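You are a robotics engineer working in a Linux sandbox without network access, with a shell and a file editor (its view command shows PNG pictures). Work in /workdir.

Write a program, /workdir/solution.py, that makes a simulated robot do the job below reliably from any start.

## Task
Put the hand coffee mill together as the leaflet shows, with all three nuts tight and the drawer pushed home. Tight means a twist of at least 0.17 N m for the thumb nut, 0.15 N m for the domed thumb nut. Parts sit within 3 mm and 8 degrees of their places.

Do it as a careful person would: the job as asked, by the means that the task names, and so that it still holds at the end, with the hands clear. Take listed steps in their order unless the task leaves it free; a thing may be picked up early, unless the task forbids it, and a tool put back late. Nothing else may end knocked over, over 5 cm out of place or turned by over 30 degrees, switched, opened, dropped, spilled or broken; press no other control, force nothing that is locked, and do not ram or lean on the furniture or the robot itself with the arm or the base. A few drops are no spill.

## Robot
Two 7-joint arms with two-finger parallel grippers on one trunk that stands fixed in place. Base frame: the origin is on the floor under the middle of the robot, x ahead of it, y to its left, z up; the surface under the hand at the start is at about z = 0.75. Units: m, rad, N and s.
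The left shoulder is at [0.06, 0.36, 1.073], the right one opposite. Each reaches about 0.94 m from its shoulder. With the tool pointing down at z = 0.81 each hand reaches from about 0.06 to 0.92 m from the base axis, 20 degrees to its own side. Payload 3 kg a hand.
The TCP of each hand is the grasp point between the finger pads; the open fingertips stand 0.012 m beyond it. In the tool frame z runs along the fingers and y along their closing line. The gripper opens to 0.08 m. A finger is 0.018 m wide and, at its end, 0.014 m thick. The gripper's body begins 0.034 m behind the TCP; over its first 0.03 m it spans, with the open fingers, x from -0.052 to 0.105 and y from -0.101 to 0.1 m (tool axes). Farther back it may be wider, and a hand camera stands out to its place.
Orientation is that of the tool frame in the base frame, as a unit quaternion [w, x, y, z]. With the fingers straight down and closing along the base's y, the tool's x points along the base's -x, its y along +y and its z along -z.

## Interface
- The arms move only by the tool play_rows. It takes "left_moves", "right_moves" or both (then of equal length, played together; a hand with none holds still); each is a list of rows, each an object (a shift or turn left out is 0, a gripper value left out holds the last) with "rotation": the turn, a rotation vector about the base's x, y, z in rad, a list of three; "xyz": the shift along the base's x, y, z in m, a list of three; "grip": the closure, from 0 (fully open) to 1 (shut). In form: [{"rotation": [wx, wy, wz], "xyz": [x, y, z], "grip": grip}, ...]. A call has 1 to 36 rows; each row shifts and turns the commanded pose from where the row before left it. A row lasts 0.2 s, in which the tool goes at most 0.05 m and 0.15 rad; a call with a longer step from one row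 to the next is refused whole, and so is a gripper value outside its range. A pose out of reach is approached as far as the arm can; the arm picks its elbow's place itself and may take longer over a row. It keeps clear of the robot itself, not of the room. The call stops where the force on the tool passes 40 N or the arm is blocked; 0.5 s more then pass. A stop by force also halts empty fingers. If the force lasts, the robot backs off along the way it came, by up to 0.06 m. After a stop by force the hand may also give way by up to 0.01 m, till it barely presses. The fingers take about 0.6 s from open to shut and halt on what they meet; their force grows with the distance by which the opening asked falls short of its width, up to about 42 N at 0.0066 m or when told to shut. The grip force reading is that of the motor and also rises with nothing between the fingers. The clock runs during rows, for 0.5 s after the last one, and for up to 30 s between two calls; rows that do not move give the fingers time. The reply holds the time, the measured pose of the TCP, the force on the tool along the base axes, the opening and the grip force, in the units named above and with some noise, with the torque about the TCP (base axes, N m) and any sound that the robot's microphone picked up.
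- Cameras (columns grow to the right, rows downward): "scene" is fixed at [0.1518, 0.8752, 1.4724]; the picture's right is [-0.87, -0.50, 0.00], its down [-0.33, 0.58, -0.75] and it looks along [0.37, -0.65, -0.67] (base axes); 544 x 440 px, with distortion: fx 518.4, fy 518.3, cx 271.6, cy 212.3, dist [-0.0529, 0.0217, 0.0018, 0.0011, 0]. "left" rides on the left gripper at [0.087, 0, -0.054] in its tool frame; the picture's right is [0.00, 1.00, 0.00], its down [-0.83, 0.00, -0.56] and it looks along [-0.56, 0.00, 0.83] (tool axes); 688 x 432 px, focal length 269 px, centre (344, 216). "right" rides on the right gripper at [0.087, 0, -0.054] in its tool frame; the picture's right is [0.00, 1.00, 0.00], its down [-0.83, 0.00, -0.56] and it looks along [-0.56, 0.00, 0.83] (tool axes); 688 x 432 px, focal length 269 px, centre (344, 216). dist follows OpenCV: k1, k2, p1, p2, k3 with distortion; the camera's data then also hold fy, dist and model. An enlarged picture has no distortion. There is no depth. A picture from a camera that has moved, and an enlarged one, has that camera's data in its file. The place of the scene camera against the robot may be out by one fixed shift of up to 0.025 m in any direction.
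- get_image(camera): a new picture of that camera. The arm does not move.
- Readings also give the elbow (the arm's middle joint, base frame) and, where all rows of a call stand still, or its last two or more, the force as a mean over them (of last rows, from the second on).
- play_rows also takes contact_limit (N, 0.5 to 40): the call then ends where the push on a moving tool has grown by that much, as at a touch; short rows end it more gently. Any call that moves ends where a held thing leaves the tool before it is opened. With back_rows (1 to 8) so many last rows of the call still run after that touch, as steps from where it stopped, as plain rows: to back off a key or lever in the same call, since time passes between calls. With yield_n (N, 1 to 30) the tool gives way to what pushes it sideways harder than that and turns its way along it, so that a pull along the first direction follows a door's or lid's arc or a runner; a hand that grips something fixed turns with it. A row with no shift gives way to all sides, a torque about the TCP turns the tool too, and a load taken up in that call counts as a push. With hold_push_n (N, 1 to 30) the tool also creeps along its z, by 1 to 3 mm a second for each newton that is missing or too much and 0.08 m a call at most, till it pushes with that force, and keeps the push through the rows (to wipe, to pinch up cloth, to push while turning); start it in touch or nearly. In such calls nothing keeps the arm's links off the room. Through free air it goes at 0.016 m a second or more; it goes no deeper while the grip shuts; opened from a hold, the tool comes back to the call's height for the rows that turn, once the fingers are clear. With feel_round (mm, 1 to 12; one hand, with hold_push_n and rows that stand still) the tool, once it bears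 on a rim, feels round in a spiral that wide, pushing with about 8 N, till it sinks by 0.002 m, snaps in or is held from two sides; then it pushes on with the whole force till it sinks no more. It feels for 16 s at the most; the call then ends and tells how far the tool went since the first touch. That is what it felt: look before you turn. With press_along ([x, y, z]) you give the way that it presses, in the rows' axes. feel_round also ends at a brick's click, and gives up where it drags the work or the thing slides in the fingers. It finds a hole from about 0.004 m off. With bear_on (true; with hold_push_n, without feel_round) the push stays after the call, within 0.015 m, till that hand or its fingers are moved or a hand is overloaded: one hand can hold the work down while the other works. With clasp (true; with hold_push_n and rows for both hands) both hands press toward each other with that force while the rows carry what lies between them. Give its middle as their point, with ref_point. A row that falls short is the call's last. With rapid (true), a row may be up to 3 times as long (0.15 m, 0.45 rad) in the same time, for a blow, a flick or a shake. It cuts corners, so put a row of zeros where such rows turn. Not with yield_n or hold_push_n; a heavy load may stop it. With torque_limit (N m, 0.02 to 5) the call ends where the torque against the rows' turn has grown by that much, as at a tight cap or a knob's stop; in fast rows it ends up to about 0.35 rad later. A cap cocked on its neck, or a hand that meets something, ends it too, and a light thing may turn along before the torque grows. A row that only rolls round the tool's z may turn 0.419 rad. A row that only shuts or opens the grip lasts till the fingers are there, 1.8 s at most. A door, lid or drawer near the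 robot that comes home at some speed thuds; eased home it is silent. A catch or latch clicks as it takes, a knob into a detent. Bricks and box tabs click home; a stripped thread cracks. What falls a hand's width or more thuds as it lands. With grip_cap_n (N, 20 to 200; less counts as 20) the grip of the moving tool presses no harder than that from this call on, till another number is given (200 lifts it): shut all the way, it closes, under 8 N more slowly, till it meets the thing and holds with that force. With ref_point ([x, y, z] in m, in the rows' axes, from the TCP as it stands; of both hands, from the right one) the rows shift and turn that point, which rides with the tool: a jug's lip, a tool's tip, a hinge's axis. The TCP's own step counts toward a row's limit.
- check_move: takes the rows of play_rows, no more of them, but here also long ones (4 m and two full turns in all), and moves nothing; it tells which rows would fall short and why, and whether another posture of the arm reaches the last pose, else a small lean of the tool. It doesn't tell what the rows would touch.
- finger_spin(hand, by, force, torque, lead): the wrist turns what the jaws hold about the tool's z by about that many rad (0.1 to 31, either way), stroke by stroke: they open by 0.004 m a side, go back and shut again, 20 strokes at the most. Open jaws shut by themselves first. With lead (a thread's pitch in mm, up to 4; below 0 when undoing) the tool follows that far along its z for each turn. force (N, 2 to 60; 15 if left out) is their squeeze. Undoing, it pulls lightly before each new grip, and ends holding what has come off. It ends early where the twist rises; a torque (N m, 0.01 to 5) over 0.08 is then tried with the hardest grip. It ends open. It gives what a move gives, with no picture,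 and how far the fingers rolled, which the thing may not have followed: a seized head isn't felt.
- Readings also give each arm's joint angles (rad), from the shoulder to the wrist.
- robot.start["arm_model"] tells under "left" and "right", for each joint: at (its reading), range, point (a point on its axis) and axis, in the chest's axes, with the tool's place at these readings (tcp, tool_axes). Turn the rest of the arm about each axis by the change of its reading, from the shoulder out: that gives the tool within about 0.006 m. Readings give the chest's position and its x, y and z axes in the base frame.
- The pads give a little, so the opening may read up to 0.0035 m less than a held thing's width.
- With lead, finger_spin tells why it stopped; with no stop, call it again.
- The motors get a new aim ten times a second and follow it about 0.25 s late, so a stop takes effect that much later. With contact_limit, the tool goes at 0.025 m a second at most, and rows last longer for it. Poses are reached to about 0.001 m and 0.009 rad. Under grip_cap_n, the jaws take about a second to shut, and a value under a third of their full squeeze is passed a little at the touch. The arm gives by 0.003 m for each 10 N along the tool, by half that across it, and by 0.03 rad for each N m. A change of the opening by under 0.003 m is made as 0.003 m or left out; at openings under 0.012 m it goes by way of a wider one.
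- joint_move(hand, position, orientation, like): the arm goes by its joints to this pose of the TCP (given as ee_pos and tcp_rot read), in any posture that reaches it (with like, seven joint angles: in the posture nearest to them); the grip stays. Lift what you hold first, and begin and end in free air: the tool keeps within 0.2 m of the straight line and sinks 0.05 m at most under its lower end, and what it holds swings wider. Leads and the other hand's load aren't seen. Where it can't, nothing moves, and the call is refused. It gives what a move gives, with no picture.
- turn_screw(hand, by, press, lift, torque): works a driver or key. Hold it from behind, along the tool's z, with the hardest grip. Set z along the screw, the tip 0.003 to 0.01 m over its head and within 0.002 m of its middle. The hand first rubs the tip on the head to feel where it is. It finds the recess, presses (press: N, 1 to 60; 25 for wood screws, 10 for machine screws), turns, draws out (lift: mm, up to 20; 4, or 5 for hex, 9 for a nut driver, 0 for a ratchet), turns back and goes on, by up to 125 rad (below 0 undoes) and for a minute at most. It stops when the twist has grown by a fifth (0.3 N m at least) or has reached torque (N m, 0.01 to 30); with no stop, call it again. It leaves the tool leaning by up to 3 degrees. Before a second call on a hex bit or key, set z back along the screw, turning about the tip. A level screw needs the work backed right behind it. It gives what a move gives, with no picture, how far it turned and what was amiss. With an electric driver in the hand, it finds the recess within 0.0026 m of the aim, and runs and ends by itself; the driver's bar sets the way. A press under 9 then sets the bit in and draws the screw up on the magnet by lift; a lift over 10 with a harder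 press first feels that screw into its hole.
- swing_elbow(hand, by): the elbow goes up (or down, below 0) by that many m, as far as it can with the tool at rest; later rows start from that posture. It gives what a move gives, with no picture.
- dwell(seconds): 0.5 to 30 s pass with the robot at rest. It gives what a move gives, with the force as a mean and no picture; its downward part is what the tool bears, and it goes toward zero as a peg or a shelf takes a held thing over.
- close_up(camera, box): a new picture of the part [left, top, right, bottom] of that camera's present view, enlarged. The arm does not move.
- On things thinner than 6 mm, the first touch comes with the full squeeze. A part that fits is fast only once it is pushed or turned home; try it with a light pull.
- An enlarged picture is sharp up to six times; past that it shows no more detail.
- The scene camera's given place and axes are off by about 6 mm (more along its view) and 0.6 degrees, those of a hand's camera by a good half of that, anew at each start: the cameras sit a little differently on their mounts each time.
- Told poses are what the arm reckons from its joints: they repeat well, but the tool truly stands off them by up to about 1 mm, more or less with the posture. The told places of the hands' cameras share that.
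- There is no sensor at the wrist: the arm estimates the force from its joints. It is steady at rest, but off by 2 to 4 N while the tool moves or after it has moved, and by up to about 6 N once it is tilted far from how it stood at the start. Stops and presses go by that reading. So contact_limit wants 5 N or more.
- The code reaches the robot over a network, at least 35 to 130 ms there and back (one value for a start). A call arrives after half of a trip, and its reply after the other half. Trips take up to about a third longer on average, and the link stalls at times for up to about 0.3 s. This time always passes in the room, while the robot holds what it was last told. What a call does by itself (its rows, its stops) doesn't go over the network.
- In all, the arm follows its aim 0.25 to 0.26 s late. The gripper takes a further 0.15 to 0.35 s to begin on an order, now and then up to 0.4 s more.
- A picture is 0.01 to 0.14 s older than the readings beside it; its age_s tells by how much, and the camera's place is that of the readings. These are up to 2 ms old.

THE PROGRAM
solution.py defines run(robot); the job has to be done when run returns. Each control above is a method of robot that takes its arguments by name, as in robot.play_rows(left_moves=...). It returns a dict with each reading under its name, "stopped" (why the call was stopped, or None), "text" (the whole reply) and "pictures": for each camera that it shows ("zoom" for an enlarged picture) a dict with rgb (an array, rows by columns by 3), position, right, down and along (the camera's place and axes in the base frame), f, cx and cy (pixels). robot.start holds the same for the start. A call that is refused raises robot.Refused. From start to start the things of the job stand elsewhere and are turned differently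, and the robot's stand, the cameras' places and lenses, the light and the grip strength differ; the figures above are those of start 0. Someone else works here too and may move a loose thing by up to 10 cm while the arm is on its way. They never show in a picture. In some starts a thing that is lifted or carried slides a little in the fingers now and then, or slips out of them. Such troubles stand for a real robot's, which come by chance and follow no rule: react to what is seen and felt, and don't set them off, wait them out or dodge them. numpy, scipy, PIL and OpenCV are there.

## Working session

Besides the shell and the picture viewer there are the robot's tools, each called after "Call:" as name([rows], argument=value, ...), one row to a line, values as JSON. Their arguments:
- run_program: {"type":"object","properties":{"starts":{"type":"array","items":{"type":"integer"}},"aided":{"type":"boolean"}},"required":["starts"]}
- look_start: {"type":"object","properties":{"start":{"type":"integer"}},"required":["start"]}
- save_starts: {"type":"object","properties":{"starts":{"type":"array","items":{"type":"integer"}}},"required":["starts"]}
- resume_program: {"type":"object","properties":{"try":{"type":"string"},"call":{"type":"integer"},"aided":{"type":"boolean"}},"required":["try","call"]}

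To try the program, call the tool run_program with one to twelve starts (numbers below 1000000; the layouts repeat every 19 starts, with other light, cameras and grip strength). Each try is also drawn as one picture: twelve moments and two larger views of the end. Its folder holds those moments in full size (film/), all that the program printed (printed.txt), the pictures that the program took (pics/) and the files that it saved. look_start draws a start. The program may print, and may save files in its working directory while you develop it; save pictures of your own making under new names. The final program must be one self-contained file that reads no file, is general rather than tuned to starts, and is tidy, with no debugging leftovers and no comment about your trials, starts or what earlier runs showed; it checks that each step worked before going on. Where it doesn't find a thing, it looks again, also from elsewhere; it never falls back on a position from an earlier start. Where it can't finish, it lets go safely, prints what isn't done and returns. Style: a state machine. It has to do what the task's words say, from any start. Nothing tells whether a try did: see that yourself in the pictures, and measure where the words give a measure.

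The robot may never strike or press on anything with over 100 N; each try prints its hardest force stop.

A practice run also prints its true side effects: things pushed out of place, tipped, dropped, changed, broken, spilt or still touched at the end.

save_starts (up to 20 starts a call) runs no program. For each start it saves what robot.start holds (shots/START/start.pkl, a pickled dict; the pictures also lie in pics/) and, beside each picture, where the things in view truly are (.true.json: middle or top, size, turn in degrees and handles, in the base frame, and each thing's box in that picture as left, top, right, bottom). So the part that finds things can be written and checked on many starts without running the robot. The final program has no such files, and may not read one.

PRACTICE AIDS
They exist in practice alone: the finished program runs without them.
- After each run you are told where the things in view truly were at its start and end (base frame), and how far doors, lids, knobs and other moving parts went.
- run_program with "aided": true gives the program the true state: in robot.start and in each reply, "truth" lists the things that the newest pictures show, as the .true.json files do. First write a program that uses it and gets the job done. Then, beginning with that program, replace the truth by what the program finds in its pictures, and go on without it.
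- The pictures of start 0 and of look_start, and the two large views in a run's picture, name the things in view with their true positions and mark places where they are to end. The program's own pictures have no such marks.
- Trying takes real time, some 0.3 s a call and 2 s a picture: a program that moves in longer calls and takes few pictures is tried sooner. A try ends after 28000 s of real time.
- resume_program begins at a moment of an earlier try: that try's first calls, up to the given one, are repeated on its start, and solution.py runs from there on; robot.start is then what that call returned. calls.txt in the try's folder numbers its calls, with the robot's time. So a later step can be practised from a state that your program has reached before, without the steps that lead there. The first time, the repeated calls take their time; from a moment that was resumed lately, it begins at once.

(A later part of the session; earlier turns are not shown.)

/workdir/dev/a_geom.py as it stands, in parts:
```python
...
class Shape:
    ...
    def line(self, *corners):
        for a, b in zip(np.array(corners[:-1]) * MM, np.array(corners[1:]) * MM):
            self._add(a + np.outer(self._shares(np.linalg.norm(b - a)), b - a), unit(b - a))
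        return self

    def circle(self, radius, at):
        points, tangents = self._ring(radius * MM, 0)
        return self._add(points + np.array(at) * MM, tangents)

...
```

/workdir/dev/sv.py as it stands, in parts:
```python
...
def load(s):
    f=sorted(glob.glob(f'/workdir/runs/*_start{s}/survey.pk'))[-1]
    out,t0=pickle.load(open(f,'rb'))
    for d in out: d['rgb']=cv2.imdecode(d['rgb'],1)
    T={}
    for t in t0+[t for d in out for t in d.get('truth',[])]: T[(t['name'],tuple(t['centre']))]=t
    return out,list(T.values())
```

```bash
cd /workdir && cat dev/x1.py dev/x3.py dev/x4.py dev/mont.py; ls runs | head -60; ls shots
```

```text
SH=dict(case=case_shape(),spindle=spindle_shape(),ring=ring_shape(),hopper=hopper_shape(),nut0=nut_shape(),nut1=nut_shape(),collar=collar_shape(),crank=crank_shape(),dome=dome_shape(),drawer=drawer_shape())
NM={'mill case':'case','burr spindle':'spindle','ring burr':'ring','hopper':'hopper','thumb nut':'nut','thrust collar':'collar','crank':'crank','domed thumb nut':'dome','grounds drawer':'drawer'}
FLAT=[.004,.004,.001,.002,.002,.05]
class X1:
    def __init__(s,robot):
        s.a=Arm(robot,'left'); s.b=Arm(robot,'right'); s.P={}; s.held=None
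        for t in robot.start['truth']:
            n=NM.get(t['name'])
            if n=='nut': n='nut1' if 'nut0' in s.P else 'nut0'
            if n: s.P[n]=pose(t['centre'][:2]+[TABLE],yaw=math.radians(t['yaw']))@pose({'crank':(-.0438,0,0),'drawer':(0,-.0447,0)}.get(n,(0,0,0)))
    def look(s,pts,a=None):
        v=(a or s.a).look(pts)
        v.screens+=[(SH[n],T) for n,T in s.P.items() if not(s.held and n==s.held[0])]
        if s.held: v.screens.append((SH[s.held[0]],v.tool@s.held[1]))
        return v
    def box(s,n,T,m=0.006):
        c=carry(T,SH[n].cloud); return np.vstack([c+m*d for d in (X,-X,Y,-Y)])
    def travel(s,T,z=0.98,opening=None,a=None):
        a=a or s.a; t0=a.tool; q=a.solve(T); assert q is not None,'no ik'
        sw=a.winding(T,q)-a.winding(t0,a.joints)
        A=shifted(t0,Z*max(0,z-t0[2,3])); B=shifted(T,Z*max(0,z-T[2,3]))
        st=a.follow(a.between(t0,A)+a.between(A,B,sw)+a.between(B,T,stride=.03),opening)
        print('  travel err',((a.tool[:3,3]-T[:3,3])/MM).round(2),turn_between(T,a.tool).round(4),'dq',(a.joints-q).round(2),st)
    def calib(s):
        a=s.a; C=s.P['case']; vs=[]; b=a.bearing(C[:3,3])
        for h,l in((0,0),(1.3,0),(-1.3,0),(-2.6,0),(0,-.4)):
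            T=stance(C[:3,3]+Z*.21,b+h,l)
            if l: T=shifted(T,-turn(Z*b)@X*.12)
            s.travel(T,0.9); vs.append(a.look(carry(C,[(x,y,.087) for x in(-.085,.085) for y in(-.085,.085)])))
        def place(x):
            M=nudged(np.eye(4),x[6:12]); return [(v,SH['case'],inverse(v.told@M)@nudged(C,x[:6])) for v in vs]
        x,m=adjust(place,np.zeros(12),[.01,.01,.003,.002,.002,.03,.004,.004,.004,.006,.006,.006],0.012)
        a.mount=nudged(np.eye(4),x[6:12]); s.P['case']=nudged(C,x[:6]); print('calib',x.round(5),m,fmt(s.P['case']))
    def cloud(s,skip): return np.vstack([carry(T,SH[n].cloud) for n,T in s.P.items() if n not in skip])
    def pick(s,n,grasps,width,ok=lambda g:True):
        a=s.a; cl=s.cloud([n]); best=None; op=min(SPAN,width+.016)
        for g in grasps:
            T=s.P[n]@g; q=a.solve(T)
            if q is None or not ok(g): continue
            c=min(a.clearance(shifted(T,Z*k),q,op,cl) for k in(0,.02,.05))
            sc=min(c,.02)*100-.1*abs(wrap(heading_of(T)))
            if best is None or sc>best[0]: best=(sc,g,c)
        g=best[1]; print('pick',n,'clear',best[2],'heading',heading_of(s.P[n]@g),'tilt',math.pi-tilt_of(g)); assert best[2]>0.002
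        s.travel(shifted(s.P[n]@g,Z*(.05 if n!='spindle' else .06)),opening=op)
        v=s.look(s.box(n,s.P[n])); P,m=locate(SH[n],[v],s.P[n],FLAT,.004); show('pre_'+n,[v],[(SH[n],P)])
        print('  seen',fmt(P),m,'truth',fmt(s.P[n])); 
        if n in('nut0','nut1','collar','dome','spindle'): g=inverse(P)@pose(P[:3,3],s.P[n][:3,:3])@g
        s.P[n]=P
        T=shifted(P@g,a.tool[:3,3]-v.tool[:3,3])
        a.go(shifted(T,Z*.015)); a.settle(T); state(a,'down')
        a.grip(0); state(a,'shut')
        s.held=(n,inverse(g)); s.inhand('onTable')
        a.shift(Z*.03); s.inhand('lifted')
    def inhand(s,tag,v=None):
        n,H=s.held; a=s.a
        v=v or s.look(s.box(n,a.tool@H))
        P,m=locate(SH[n],[v],v.tool@H,[.003]*3+[.04]*3,.003); show('in_'+n,[v],[(SH[n],P)])
        H2=inverse(v.tool)@P; print('  inhand',tag,((H2[:3,3]-H[:3,3])/MM).round(2),np.degrees(turn_between(H,H2)).round(2),round(m,2)); s.held=(n,H2)
    def recase(s):
        v=s.look(carry(s.P['case'],[(x,y,.087) for x in(-.08,.08) for y in(-.08,.08)]))
        P,m=locate(SH['case'],[v],s.P['case'],[.003,.003,.002,.003,.003,.02],.003); show('case',[v],[(SH['case'],P)])
        print('  case',fmt(P),round(m,2)); 
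        D=P@inverse(s.P['case'])
        for n in s.on: s.P[n]=D@s.P[n]
        s.P['case']=P; return v
    def place(s,seats,lift,push=8,rel=.016):
        a=s.a; n,H=s.held; best=None; cl=s.cloud([n])
        for S in seats:
            T=s.P['case']@S@inverse(H); q=a.solve(T)
            if q is None or a.solve(shifted(T,Z*lift),q) is None: continue
            c=min(a.clearance(shifted(T,Z*k),q,a.opening+rel,cl) for k in(0,.02,.05))
            sc=min(c,.02)*100-.1*abs(q[6]+.6)
            if best is None or sc>best[0]: best=(sc,S,c)
        S=best[1]; print('place',n,'clear',best[2])
        s.travel(shifted(s.P['case']@S@inverse(H),Z*lift),z=1.0 if n!='spindle' else 1.03)
        s.inhand('over'); v=s.recase()
        T=shifted(s.P['case']@S@inverse(s.held[1]),a.tool[:3,3]-v.tool[:3,3])
        a.settle(shifted(T,Z*lift)); state(a,'aligned'); return S,T
    def down(s,T,push=8):
        a=s.a
        st=a.go(shifted(T,-Z*.003),stride=.004,contact_limit=push); state(a,'down'); print('  rest mm',((a.tool[:3,3]-T[:3,3])/MM).round(2))
    def release(s,rel=.016,up=.06):
        a=s.a; n,H=s.held; s.inhand('seated'); s.P[n]=a.tool@s.held[1]; s.held=None; s.on.append(n)
        a.grip(a.opening+rel); state(a,'open'); a.shift(Z*up)
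        s.recase(); s.check(n)
    def check(s,n):
        v=s.look(s.box(n,s.P[n])); P,m=locate(SH[n],[v],s.P[n],[.002]*3+[.03,.03,.2],.003); show('set_'+n,[v],[(SH[n],P)]); s.P[n]=P
        print('  placed',n,fmt(inverse(s.P['case'])@P),round(m,2))
def rounds(z,lean=0,n=24): return [stance(Z*(z*MM+tip_drop(lean)),k*2*math.pi/n,lean) for k in range(n)]
def seats(p,n,y0=0): return [pose(np.array(p)*MM,yaw=y0+k*2*math.pi/n) for k in range(n)]
def run(robot):
    x=X1(robot); a=x.a; x.on=[]
    x.travel(stance([.35,-.45,1.15],0),a=x.b)
    x.calib()
    x.pick('spindle',rounds(76),.01)
    S,T=x.place(seats((0,0,53.5),24),.04); x.down(T); x.release()
    x.pick('ring',rounds(21.5,.8),.047)
    S,T=x.place(seats((0,0,67),2),.11); x.down(T); x.release(up=.09); x.check('spindle')
    x.pick('hopper',rounds(42.5),.022)
    S,T=x.place(seats((0,0,87),2,math.pi/4),.09); x.down(T); x.release(rel=.012); x.check('spindle')
    x.pick('nut0',rounds(6.5),.025)
    S,T=x.place(seats((-STUD,-STUD,103),24),.012); x.down(T)
    pickle.dump((x.P,x.held,x.on,a.mount),open('st.pk','wb'))
    x.inhand('on stud')
import time
def ty(r,*names): return [(t['name'],t['yaw'],t['centre']) for t in r['truth'] if t['name'] in names]
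def save(x,n): pickle.dump((x.P,x.held,x.on,x.a.mount),open(n,'wb'))
def run(robot):
    x=X1(robot); x.on=[]
    a=x.a; x.travel(stance([.35,.55,1.15],0)); x.a=a=x.b
    for k in range(1):
        T=stance((.5,.1,1.0),1.0); q=a.solve(T); w=Rotation.from_matrix(T[:3,:3]).as_quat()
        r=a.call('joint_move',hand='right',position=T[:3,3].tolist(),orientation=[w[3],*w[:3]],like=q.tolist()); state(a,'jm'); print(q.round(2),a.limits)
    C=x.P['case']; vs=[]
    for h,l in((1.0,.3),(2.0,.3),(0,.3)):
        T=stance(C[:3,3]+Z*.2-Y*.1-X*.05,h,l); q0=a.joints; t0=a.tool
        rows=a.between(a.tool,T)
        a.follow(rows); vs.append(a.look(carry(C,[(x_,y,.087) for x_ in(-.085,.085) for y in(-.085,.085)])))
        q=q0.copy()
        for R in rows:
            for i in range(5):
                tool,piv,ax=a.links(q); J=np.vstack([np.cross(ax,tool[:3,3]-piv).T,ax.T]); q=q+np.linalg.pinv(J)@np.r_[R[:3,3]-tool[:3,3],turn_between(tool,R)]
        print('q0',q0.round(2),'pinv',q.round(2),'real',a.joints.round(2))
    def place(p):
        M=nudged(np.eye(4),p[6:12]); return [(v,SH['case'],inverse(v.told@M)@nudged(C,p[:6])) for v in vs]
    p,m=adjust(place,np.zeros(12),[.002,.002,.001,.002,.002,.03,.004,.004,.004,.006,.006,.006],0.012)
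    a.mount=nudged(np.eye(4),p[6:12]); x.P['case']=nudged(C,p[:6]); print('calib',p.round(5),m)
    x.P['bot']=pose((.628,-.165,.75)); SH['bot']=Shape(2).box((-27,27),(-27,27),(0,132))
    x.pick('drawer',[stance((s*.0376,.016,.022+tip_drop(-.3)),math.pi/2,-.3) for s in (1,-1)],.005)
    n,H=x.held; S=pose((0,-.064-.125,.0137))
    a.shift(Z*.03)
    rows=a.between(a.tool,shifted(x.P['case']@S@inverse(H),Z*.05))
    x.travel(shifted(x.P['case']@S@inverse(H),Z*.0),z=.86)
    x.inhand('front')
    op=opening_shape().box((-64,64),(-64,64),(12,75),edges=False).box((-74,74),(-74,74),(75.4,87),edges=False); C=x.P['case']
    v=x.look(carry(C,[(a_,b_,c_) for a_ in(-.08,.08) for b_ in(-.09,-.05) for c_ in (0,.09)]))
    def place(st): return [(v,sh,inverse(v.camera)@nudged(C,st)) for sh in (op,SH['case'])]
    st,m=adjust(place,np.zeros(6),[.003,.003,.002,.003,.003,.02],.003); C=nudged(C,st); print(fmt(C),m); show('front',[v],[(op,C),(SH['case'],C)])
    T=shifted(C@S@inverse(x.held[1]),a.tool[:3,3]-v.tool[:3,3]); a.settle(T); state(a,'front')
    way=C[:3,1]
    for k in range(4):
        a.go(shifted(T,way*.022*(k+1)),stride=.005,contact_limit=8); state(a,'in')
    print(ty(a.call('get_image',camera='right'),'mill case','grounds drawer'))
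    x.held=None
    a.grip(.02); a.shift(Z*.035-way*.01); D=C@S@pose((0,.088,-.0017))
    a.grip(0.0)
    T=D@stance((0,-.05,.018+tip_drop(-.3)-.006),math.pi/2,-.3)
    a.go(shifted(T,Z*.035)); a.go(T); save(x,'st.pk')
    for k in range(11):
        a.go(shifted(T,way*.006*(k+1)),stride=.003,contact_limit=20); state(a,'push'); print(ty(a.call('get_image',camera='right'),'mill case','grounds drawer'))
    a.shift(-way*.03); a.shift(Z*.05); x.look(carry(C,[(a_,b_,c_) for a_ in(-.08,.08) for b_ in(-.09,-.05) for c_ in (0,.09)]))

def run(robot):
    a=Arm(robot,'left'); b=Arm(robot,'right'); out=[]
    def jm(arm,T):
        q=arm.solve(T); w=Rotation.from_matrix(T[:3,:3]).as_quat()
        arm.call('joint_move',hand=arm.side,position=T[:3,3].tolist(),orientation=[w[3],*w[:3]],like=q.tolist()); state(arm,'jm')
    def station(p,h,tilt):
        T=stance((0,0,0),h,.5975-tilt); return shifted(T,np.array(p)-(T@CAMERA)[:3,3])
    jm(b,stance([.35,-.45,1.15],0))
    for p,h,t in (((.42,.42,1.2),0,.14),((.42,.08,1.2),0,.14),((.72,.25,1.2),-math.pi,.14)):
        jm(a,station(p,h,t))
        for box in ([0,0,344,216],[344,0,688,216],[0,216,344,432],[344,216,688,432]):
            r=robot.close_up(camera='left',box=box); d=r['pictures']['zoom']; out.append(d)
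        r=robot.get_image(camera='left'); out.append(r['pictures']['left']); out[-1]['truth']=r['truth']
    for d in out: d['rgb']=cv2.imencode('.png',d['rgb'])[1]
    pickle.dump((out,robot.start['truth']),open('survey.pk','wb'))
import sys,cv2,numpy as np,os,glob
out=sys.argv[1]; cols=int(sys.argv[2]); sc=float(sys.argv[3]); fs=[]
for a in sys.argv[4:]: fs+=sorted(glob.glob(a))
ims=[]
for f in fs:
    im=cv2.imread(f); im=(255*(im/255.)**0.7).astype(np.uint8)
    k=min(688*sc/im.shape[1],432*sc/im.shape[0])
    im=cv2.resize(im,None,fx=k,fy=k,interpolation=cv2.INTER_AREA)
    c=np.zeros((int(432*sc)+1,int(688*sc)+1,3),np.uint8); c[:im.shape[0],:im.shape[1]]=im
    lab=f.split('/'); lab=(lab[1][:12]+' ' if len(lab)>2 else '')+lab[-1][:-4]
    cv2.putText(c,lab,(3,14),0,0.45,(0,255,255),1); ims.append(c)
while len(ims)%cols: ims.append(ims[0]*0)
cv2.imwrite(out,np.vstack([np.hstack(ims[i:i+cols]) for i in range(0,len(ims),cols)]))
002_start0
003_start0
004_start0
005_start0
006_start0
007_start0
008_start0
009_start0
010_start0
011_start0
012_start0
013_start19
014_start19
015_start20
015_start21
015_start22
015_start23
016_start24
016_start25
016_start26
016_start27
016_start28
016_start29
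016_start30
016_start31
0
1
10
11
12
13
14
15
16
17
18
2
3
4
5
6
7
8
9
```

View /workdir/m2.png

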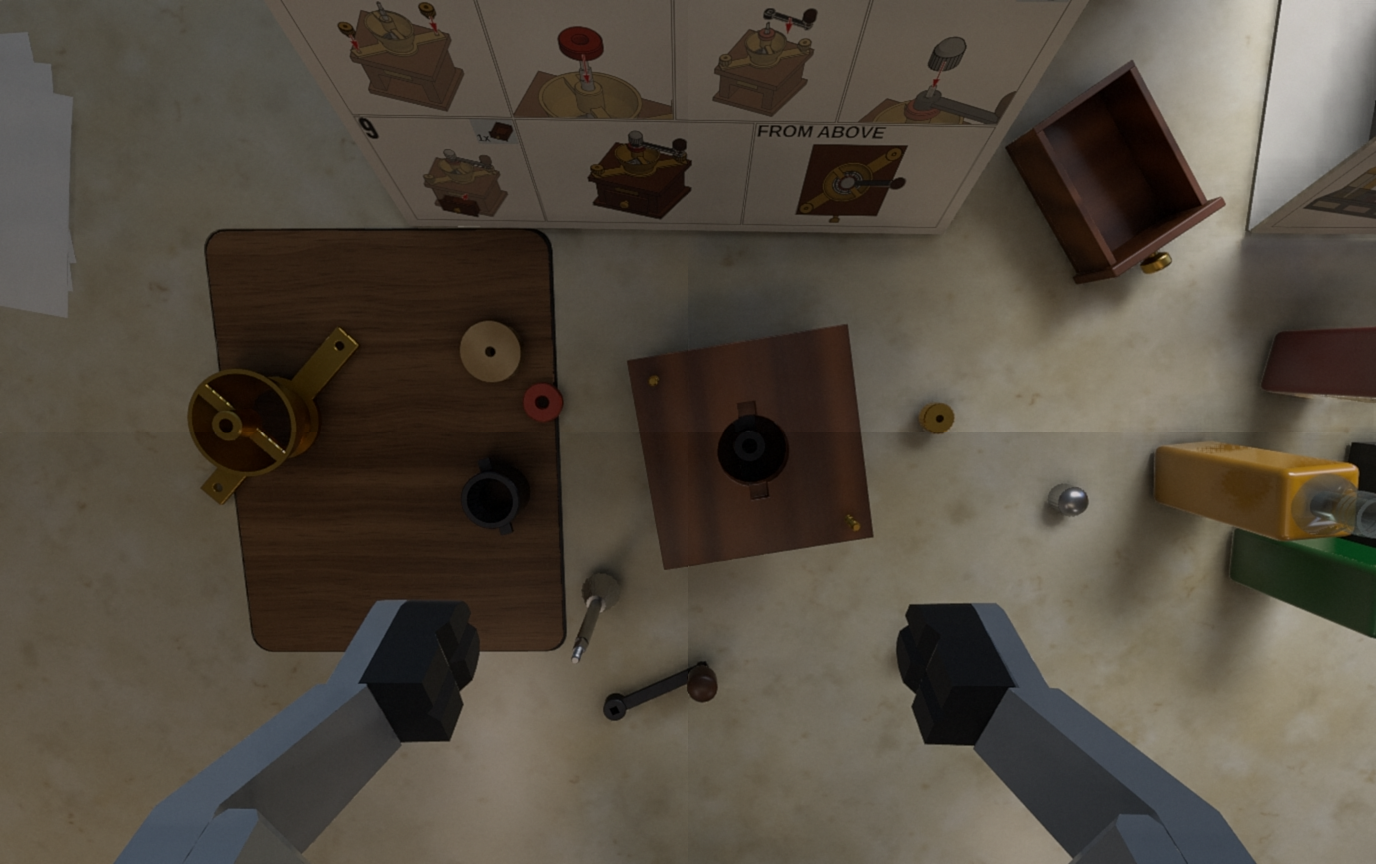

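View /workdir/start0/pics/000_scene.png

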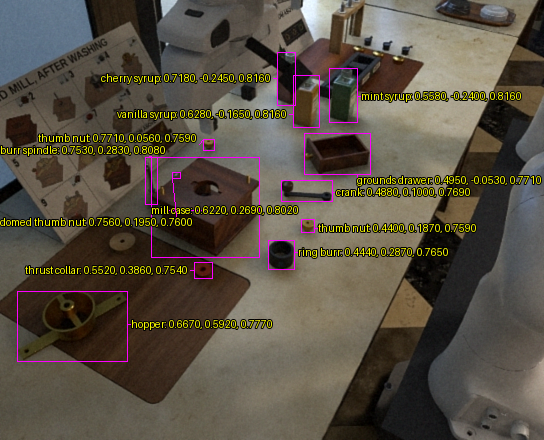

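```bash
cd /workdir && cat dev/lay.py; ls shots/0 shots/0/pics; python3 - <<'E'
import json,glob
for f in sorted(glob.glob('shots/0/pics/*.true.json')):
    print(f)
    d=json.load(open(f))
    print(json.dumps(d)[:1800])
E
cat > dev/lay.py <<'E'
import json,glob,cv2,numpy as np,sys,math
sys.path.insert(0,'/workdir/dev')
def truth(s):
    T={}
    for f in sorted(glob.glob(f'/workdir/shots/{s}/pics/*.true.json')):
        d=json.load(open(f)); d=d if isinstance(d,list) else d.get('things',d)
        for t in d: T[(t['name'],tuple(t['centre']))]=t
    try:
        import sv
        for k in (s+19,):
            for t in sv.load(k)[1]: T[(t['name'],tuple(t['centre']))]=t
    except Exception as e: pass
    return list(T.values())
if __name__=='__main__':
    ims=[]
    for s in range(19):
        im=np.full((330,400,3),255,np.uint8); k=320
        P=lambda x,y:(int((0.8-y)*k),int((1.1-x)*k))
        for t in truth(s):
            c=t['centre']; a=math.radians(t['yaw']); w,d=t['size'][:2]
            pts=np.array([P(c[0]+math.cos(a)*u*w/2-math.sin(a)*v*d/2,c[1]+math.sin(a)*u*w/2+math.cos(a)*v*d/2) for u,v in((1,1),(1,-1),(-1,-1),(-1,1))])
            cv2.polylines(im,[pts],True,(0,0,0),1)
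            n=t['name']; lab={'mill case':'C','burr spindle':'S','ring burr':'R','hopper':'H','thumb nut':'n','thrust collar':'c','crank':'K','domed thumb nut':'d','grounds drawer':'D'}.get(n,n[:3])
            cv2.putText(im,lab,P(c[0],c[1]),0,.45,(200,0,0),1)
            if n=='mill case': cv2.line(im,tuple(pts[1]),tuple(pts[2]),(0,0,255),3)
        cv2.putText(im,str(s),(3,18),0,.6,(0,0,255),2); cv2.rectangle(im,(0,0),(399,329),(128,128,128),1)
        for y in (.36,-.36): cv2.circle(im,P(.06,y),int(.8*k),(0,180,0),1)
        ims.append(im)
    ims.append(ims[0]*0)
    cv2.imwrite('/workdir/m1.png',np.vstack([np.hstack(ims[i:i+5]) for i in range(0,20,5)]))
E
python3 dev/lay.py
```

```text
import json,glob,pickle,numpy as np
import matplotlib
shots/0:
pics
start.pkl

shots/0/pics:
000_left.json
000_left.png
000_left.true.json
000_right.json
000_right.png
000_right.true.json
000_scene.json
000_scene.png
000_scene.true.json
shots/0/pics/000_left.true.json
{"time_s": 0.0, "things": [{"name": "mill case", "centre": [0.622, 0.269, 0.802], "size": [0.148, 0.148, 0.105], "yaw": -2.0, "tilt": 0, "foot_top_z": [0.75, 0.855], "box": [206, 150, 319, 254]}, {"name": "burr spindle", "centre": [0.753, 0.283, 0.808], "size": [0.034, 0.034, 0.117], "yaw": -66.0, "tilt": 0, "foot_top_z": [0.75, 0.867], "box": [281, 252, 298, 289]}, {"name": "ring burr", "centre": [0.444, 0.287, 0.765], "size": [0.065, 0.047, 0.031], "yaw": -62.0, "tilt": 0, "foot_top_z": [0.75, 0.781], "box": [249, 62, 291, 102]}, {"name": "hopper", "centre": [0.667, 0.592, 0.777], "size": [0.186, 0.082, 0.054], "yaw": 71.0, "tilt": 0, "foot_top_z": [0.75, 0.804], "box": [403, 191, 495, 240]}, {"name": "thrust collar", "centre": [0.552, 0.386, 0.754], "size": [0.032, 0.032, 0.008], "yaw": -53.0, "tilt": 0, "foot_top_z":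 [0.75, 0.758], "box": [332, 143, 351, 163]}, {"name": "crank", "centre": [0.488, 0.1, 0.769], "size": [0.108, 0.026, 0.038], "yaw": 25.0, "tilt": 0, "foot_top_z": [0.75, 0.788], "box": [118, 76, 179, 152]}, {"name": "grounds drawer", "centre": [0.495, -0.053, 0.771], "size": [0.09, 0.143, 0.042], "yaw": 137.0, "tilt": 0, "foot_top_z": [0.75, 0.792], "box": [0, 60, 102, 170]}, {"name": "thumb nut", "centre": [0.44, 0.187, 0.759], "size": [0.025, 0.025, 0.018], "yaw": -108.0, "tilt": 0, "foot_top_z": [0.75, 0.768], "box": [187, 68, 209, 89]}, {"name": "thumb nut", "centre": [0.771, 0.056, 0.759], "size": [0.025, 0.025, 0.018], "yaw": 58.0, "tilt": 0, "foot_top_z": [0.75, 0.768], "box": [177, 249, 192, 261]}, {"name": "domed thumb nut", "centre": [0.756, 0.195, 0.76], "size": [0.025, 0.025, 0.02], "yaw": 28.0, "tilt": 0, "foot_top_z": [0.75, 0.769], "box": [244, 251, 256, 255]}, {"name": "vanilla syrup", "centre": [0.628, -0.165, 0.816], "size": [0.05, 0.0
shots/0/pics/000_right.true.json
{"time_s": 0.0, "things": [{"name": "mill case", "centre": [0.622, 0.269, 0.802], "size": [0.148, 0.148, 0.105], "yaw": -2.0, "tilt": 0, "foot_top_z": [0.75, 0.855], "box": [459, 87, 636, 206]}, {"name": "burr spindle", "centre": [0.753, 0.283, 0.808], "size": [0.034, 0.034, 0.117], "yaw": -66.0, "tilt": 0, "foot_top_z": [0.75, 0.867], "box": [492, 204, 535, 247]}, {"name": "ring burr", "centre": [0.444, 0.287, 0.765], "size": [0.065, 0.047, 0.031], "yaw": -62.0, "tilt": 0, "foot_top_z": [0.75, 0.781], "box": [561, 0, 617, 22]}, {"name": "hopper", "centre": [0.667, 0.592, 0.777], "size": [0.186, 0.082, 0.054], "yaw": 71.0, "tilt": 0, "foot_top_z": [0.75, 0.804], "box": [648, 141, 688, 191]}, {"name": "thrust collar", "centre": [0.552, 0.386, 0.754], "size": [0.032, 0.032, 0.008], "yaw": -53.0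, "tilt": 0, "foot_top_z": [0.75, 0.758], "box": [599, 80, 627, 101]}, {"name": "crank", "centre": [0.488, 0.1, 0.769], "size": [0.108, 0.026, 0.038], "yaw": 25.0, "tilt": 0, "foot_top_z": [0.75, 0.788], "box": [409, 0, 451, 84]}, {"name": "grounds drawer", "centre": [0.495, -0.053, 0.771], "size": [0.09, 0.143, 0.042], "yaw": 137.0, "tilt": 0, "foot_top_z": [0.75, 0.792], "box": [245, 0, 365, 106]}, {"name": "thumb nut", "centre": [0.44, 0.187, 0.759], "size": [0.025, 0.025, 0.018], "yaw": -108.0, "tilt": 0, "foot_top_z": [0.75, 0.768], "box": [496, 0, 516, 7]}, {"name": "thumb nut", "centre": [0.771, 0.056, 0.759], "size": [0.025, 0.025, 0.018], "yaw": 58.0, "tilt": 0, "foot_top_z": [0.75, 0.768], "box": [372, 211, 386, 225]}, {"name": "domed thumb nut", "centre": [0.756, 0.195, 0.76], "size": [0.025, 0.025, 0.02], "yaw": 28.0, "tilt": 0, "foot_top_z": [0.75, 0.769], "box": [445, 202, 461, 217]}, {"name": "vanilla syrup", "centre": [0.628, -0.165, 0.816], "size": [0.05, 0.05, 0.13
shots/0/pics/000_scene.true.json
{"time_s": 0.0, "things": [{"name": "mill case", "centre": [0.622, 0.269, 0.802], "size": [0.148, 0.148, 0.105], "yaw": -2.0, "tilt": 0, "foot_top_z": [0.75, 0.855], "box": [151, 157, 259, 257]}, {"name": "burr spindle", "centre": [0.753, 0.283, 0.808], "size": [0.034, 0.034, 0.117], "yaw": -66.0, "tilt": 0, "foot_top_z": [0.75, 0.867], "box": [145, 157, 157, 204]}, {"name": "ring burr", "centre": [0.444, 0.287, 0.765], "size": [0.065, 0.047, 0.031], "yaw": -62.0, "tilt": 0, "foot_top_z": [0.75, 0.781], "box": [268, 240, 294, 269]}, {"name": "hopper", "centre": [0.667, 0.592, 0.777], "size": [0.186, 0.082, 0.054], "yaw": 71.0, "tilt": 0, "foot_top_z": [0.75, 0.804], "box": [17, 291, 127, 361]}, {"name": "thrust collar", "centre": [0.552, 0.386, 0.754], "size":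 [0.032, 0.032, 0.008], "yaw": -53.0, "tilt": 0, "foot_top_z": [0.75, 0.758], "box": [194, 262, 212, 278]}, {"name": "crank", "centre": [0.488, 0.1, 0.769], "size": [0.108, 0.026, 0.038], "yaw": 25.0, "tilt": 0, "foot_top_z": [0.75, 0.788], "box": [281, 180, 332, 201]}, {"name": "grounds drawer", "centre": [0.495, -0.053, 0.771], "size": [0.09, 0.143, 0.042], "yaw": 137.0, "tilt": 0, "foot_top_z": [0.75, 0.792], "box": [304, 133, 370, 174]}, {"name": "thumb nut", "centre": [0.44, 0.187, 0.759], "size": [0.025, 0.025, 0.018], "yaw": -108.0, "tilt": 0, "foot_top_z": [0.75, 0.768], "box": [301, 219, 314, 232]}, {"name": "thumb nut", "centre": [0.771, 0.056, 0.759], "size": [0.025, 0.025, 0.018], "yaw": 58.0, "tilt": 0, "foot_top_z": [0.75, 0.768], "box": [203, 139, 214, 150]}, {"name": "domed thumb nut", "centre": [0.756, 0.195, 0.76], "size": [0.025, 0.025, 0.02], "yaw": 28.0, "tilt": 0, "foot_top_z": [0.75, 0.769], "box": [172, 172, 180, 178]}, {"name": "vanilla syrup", "centre": [0.628, -0.165, 0.816], "size": [0.0
```

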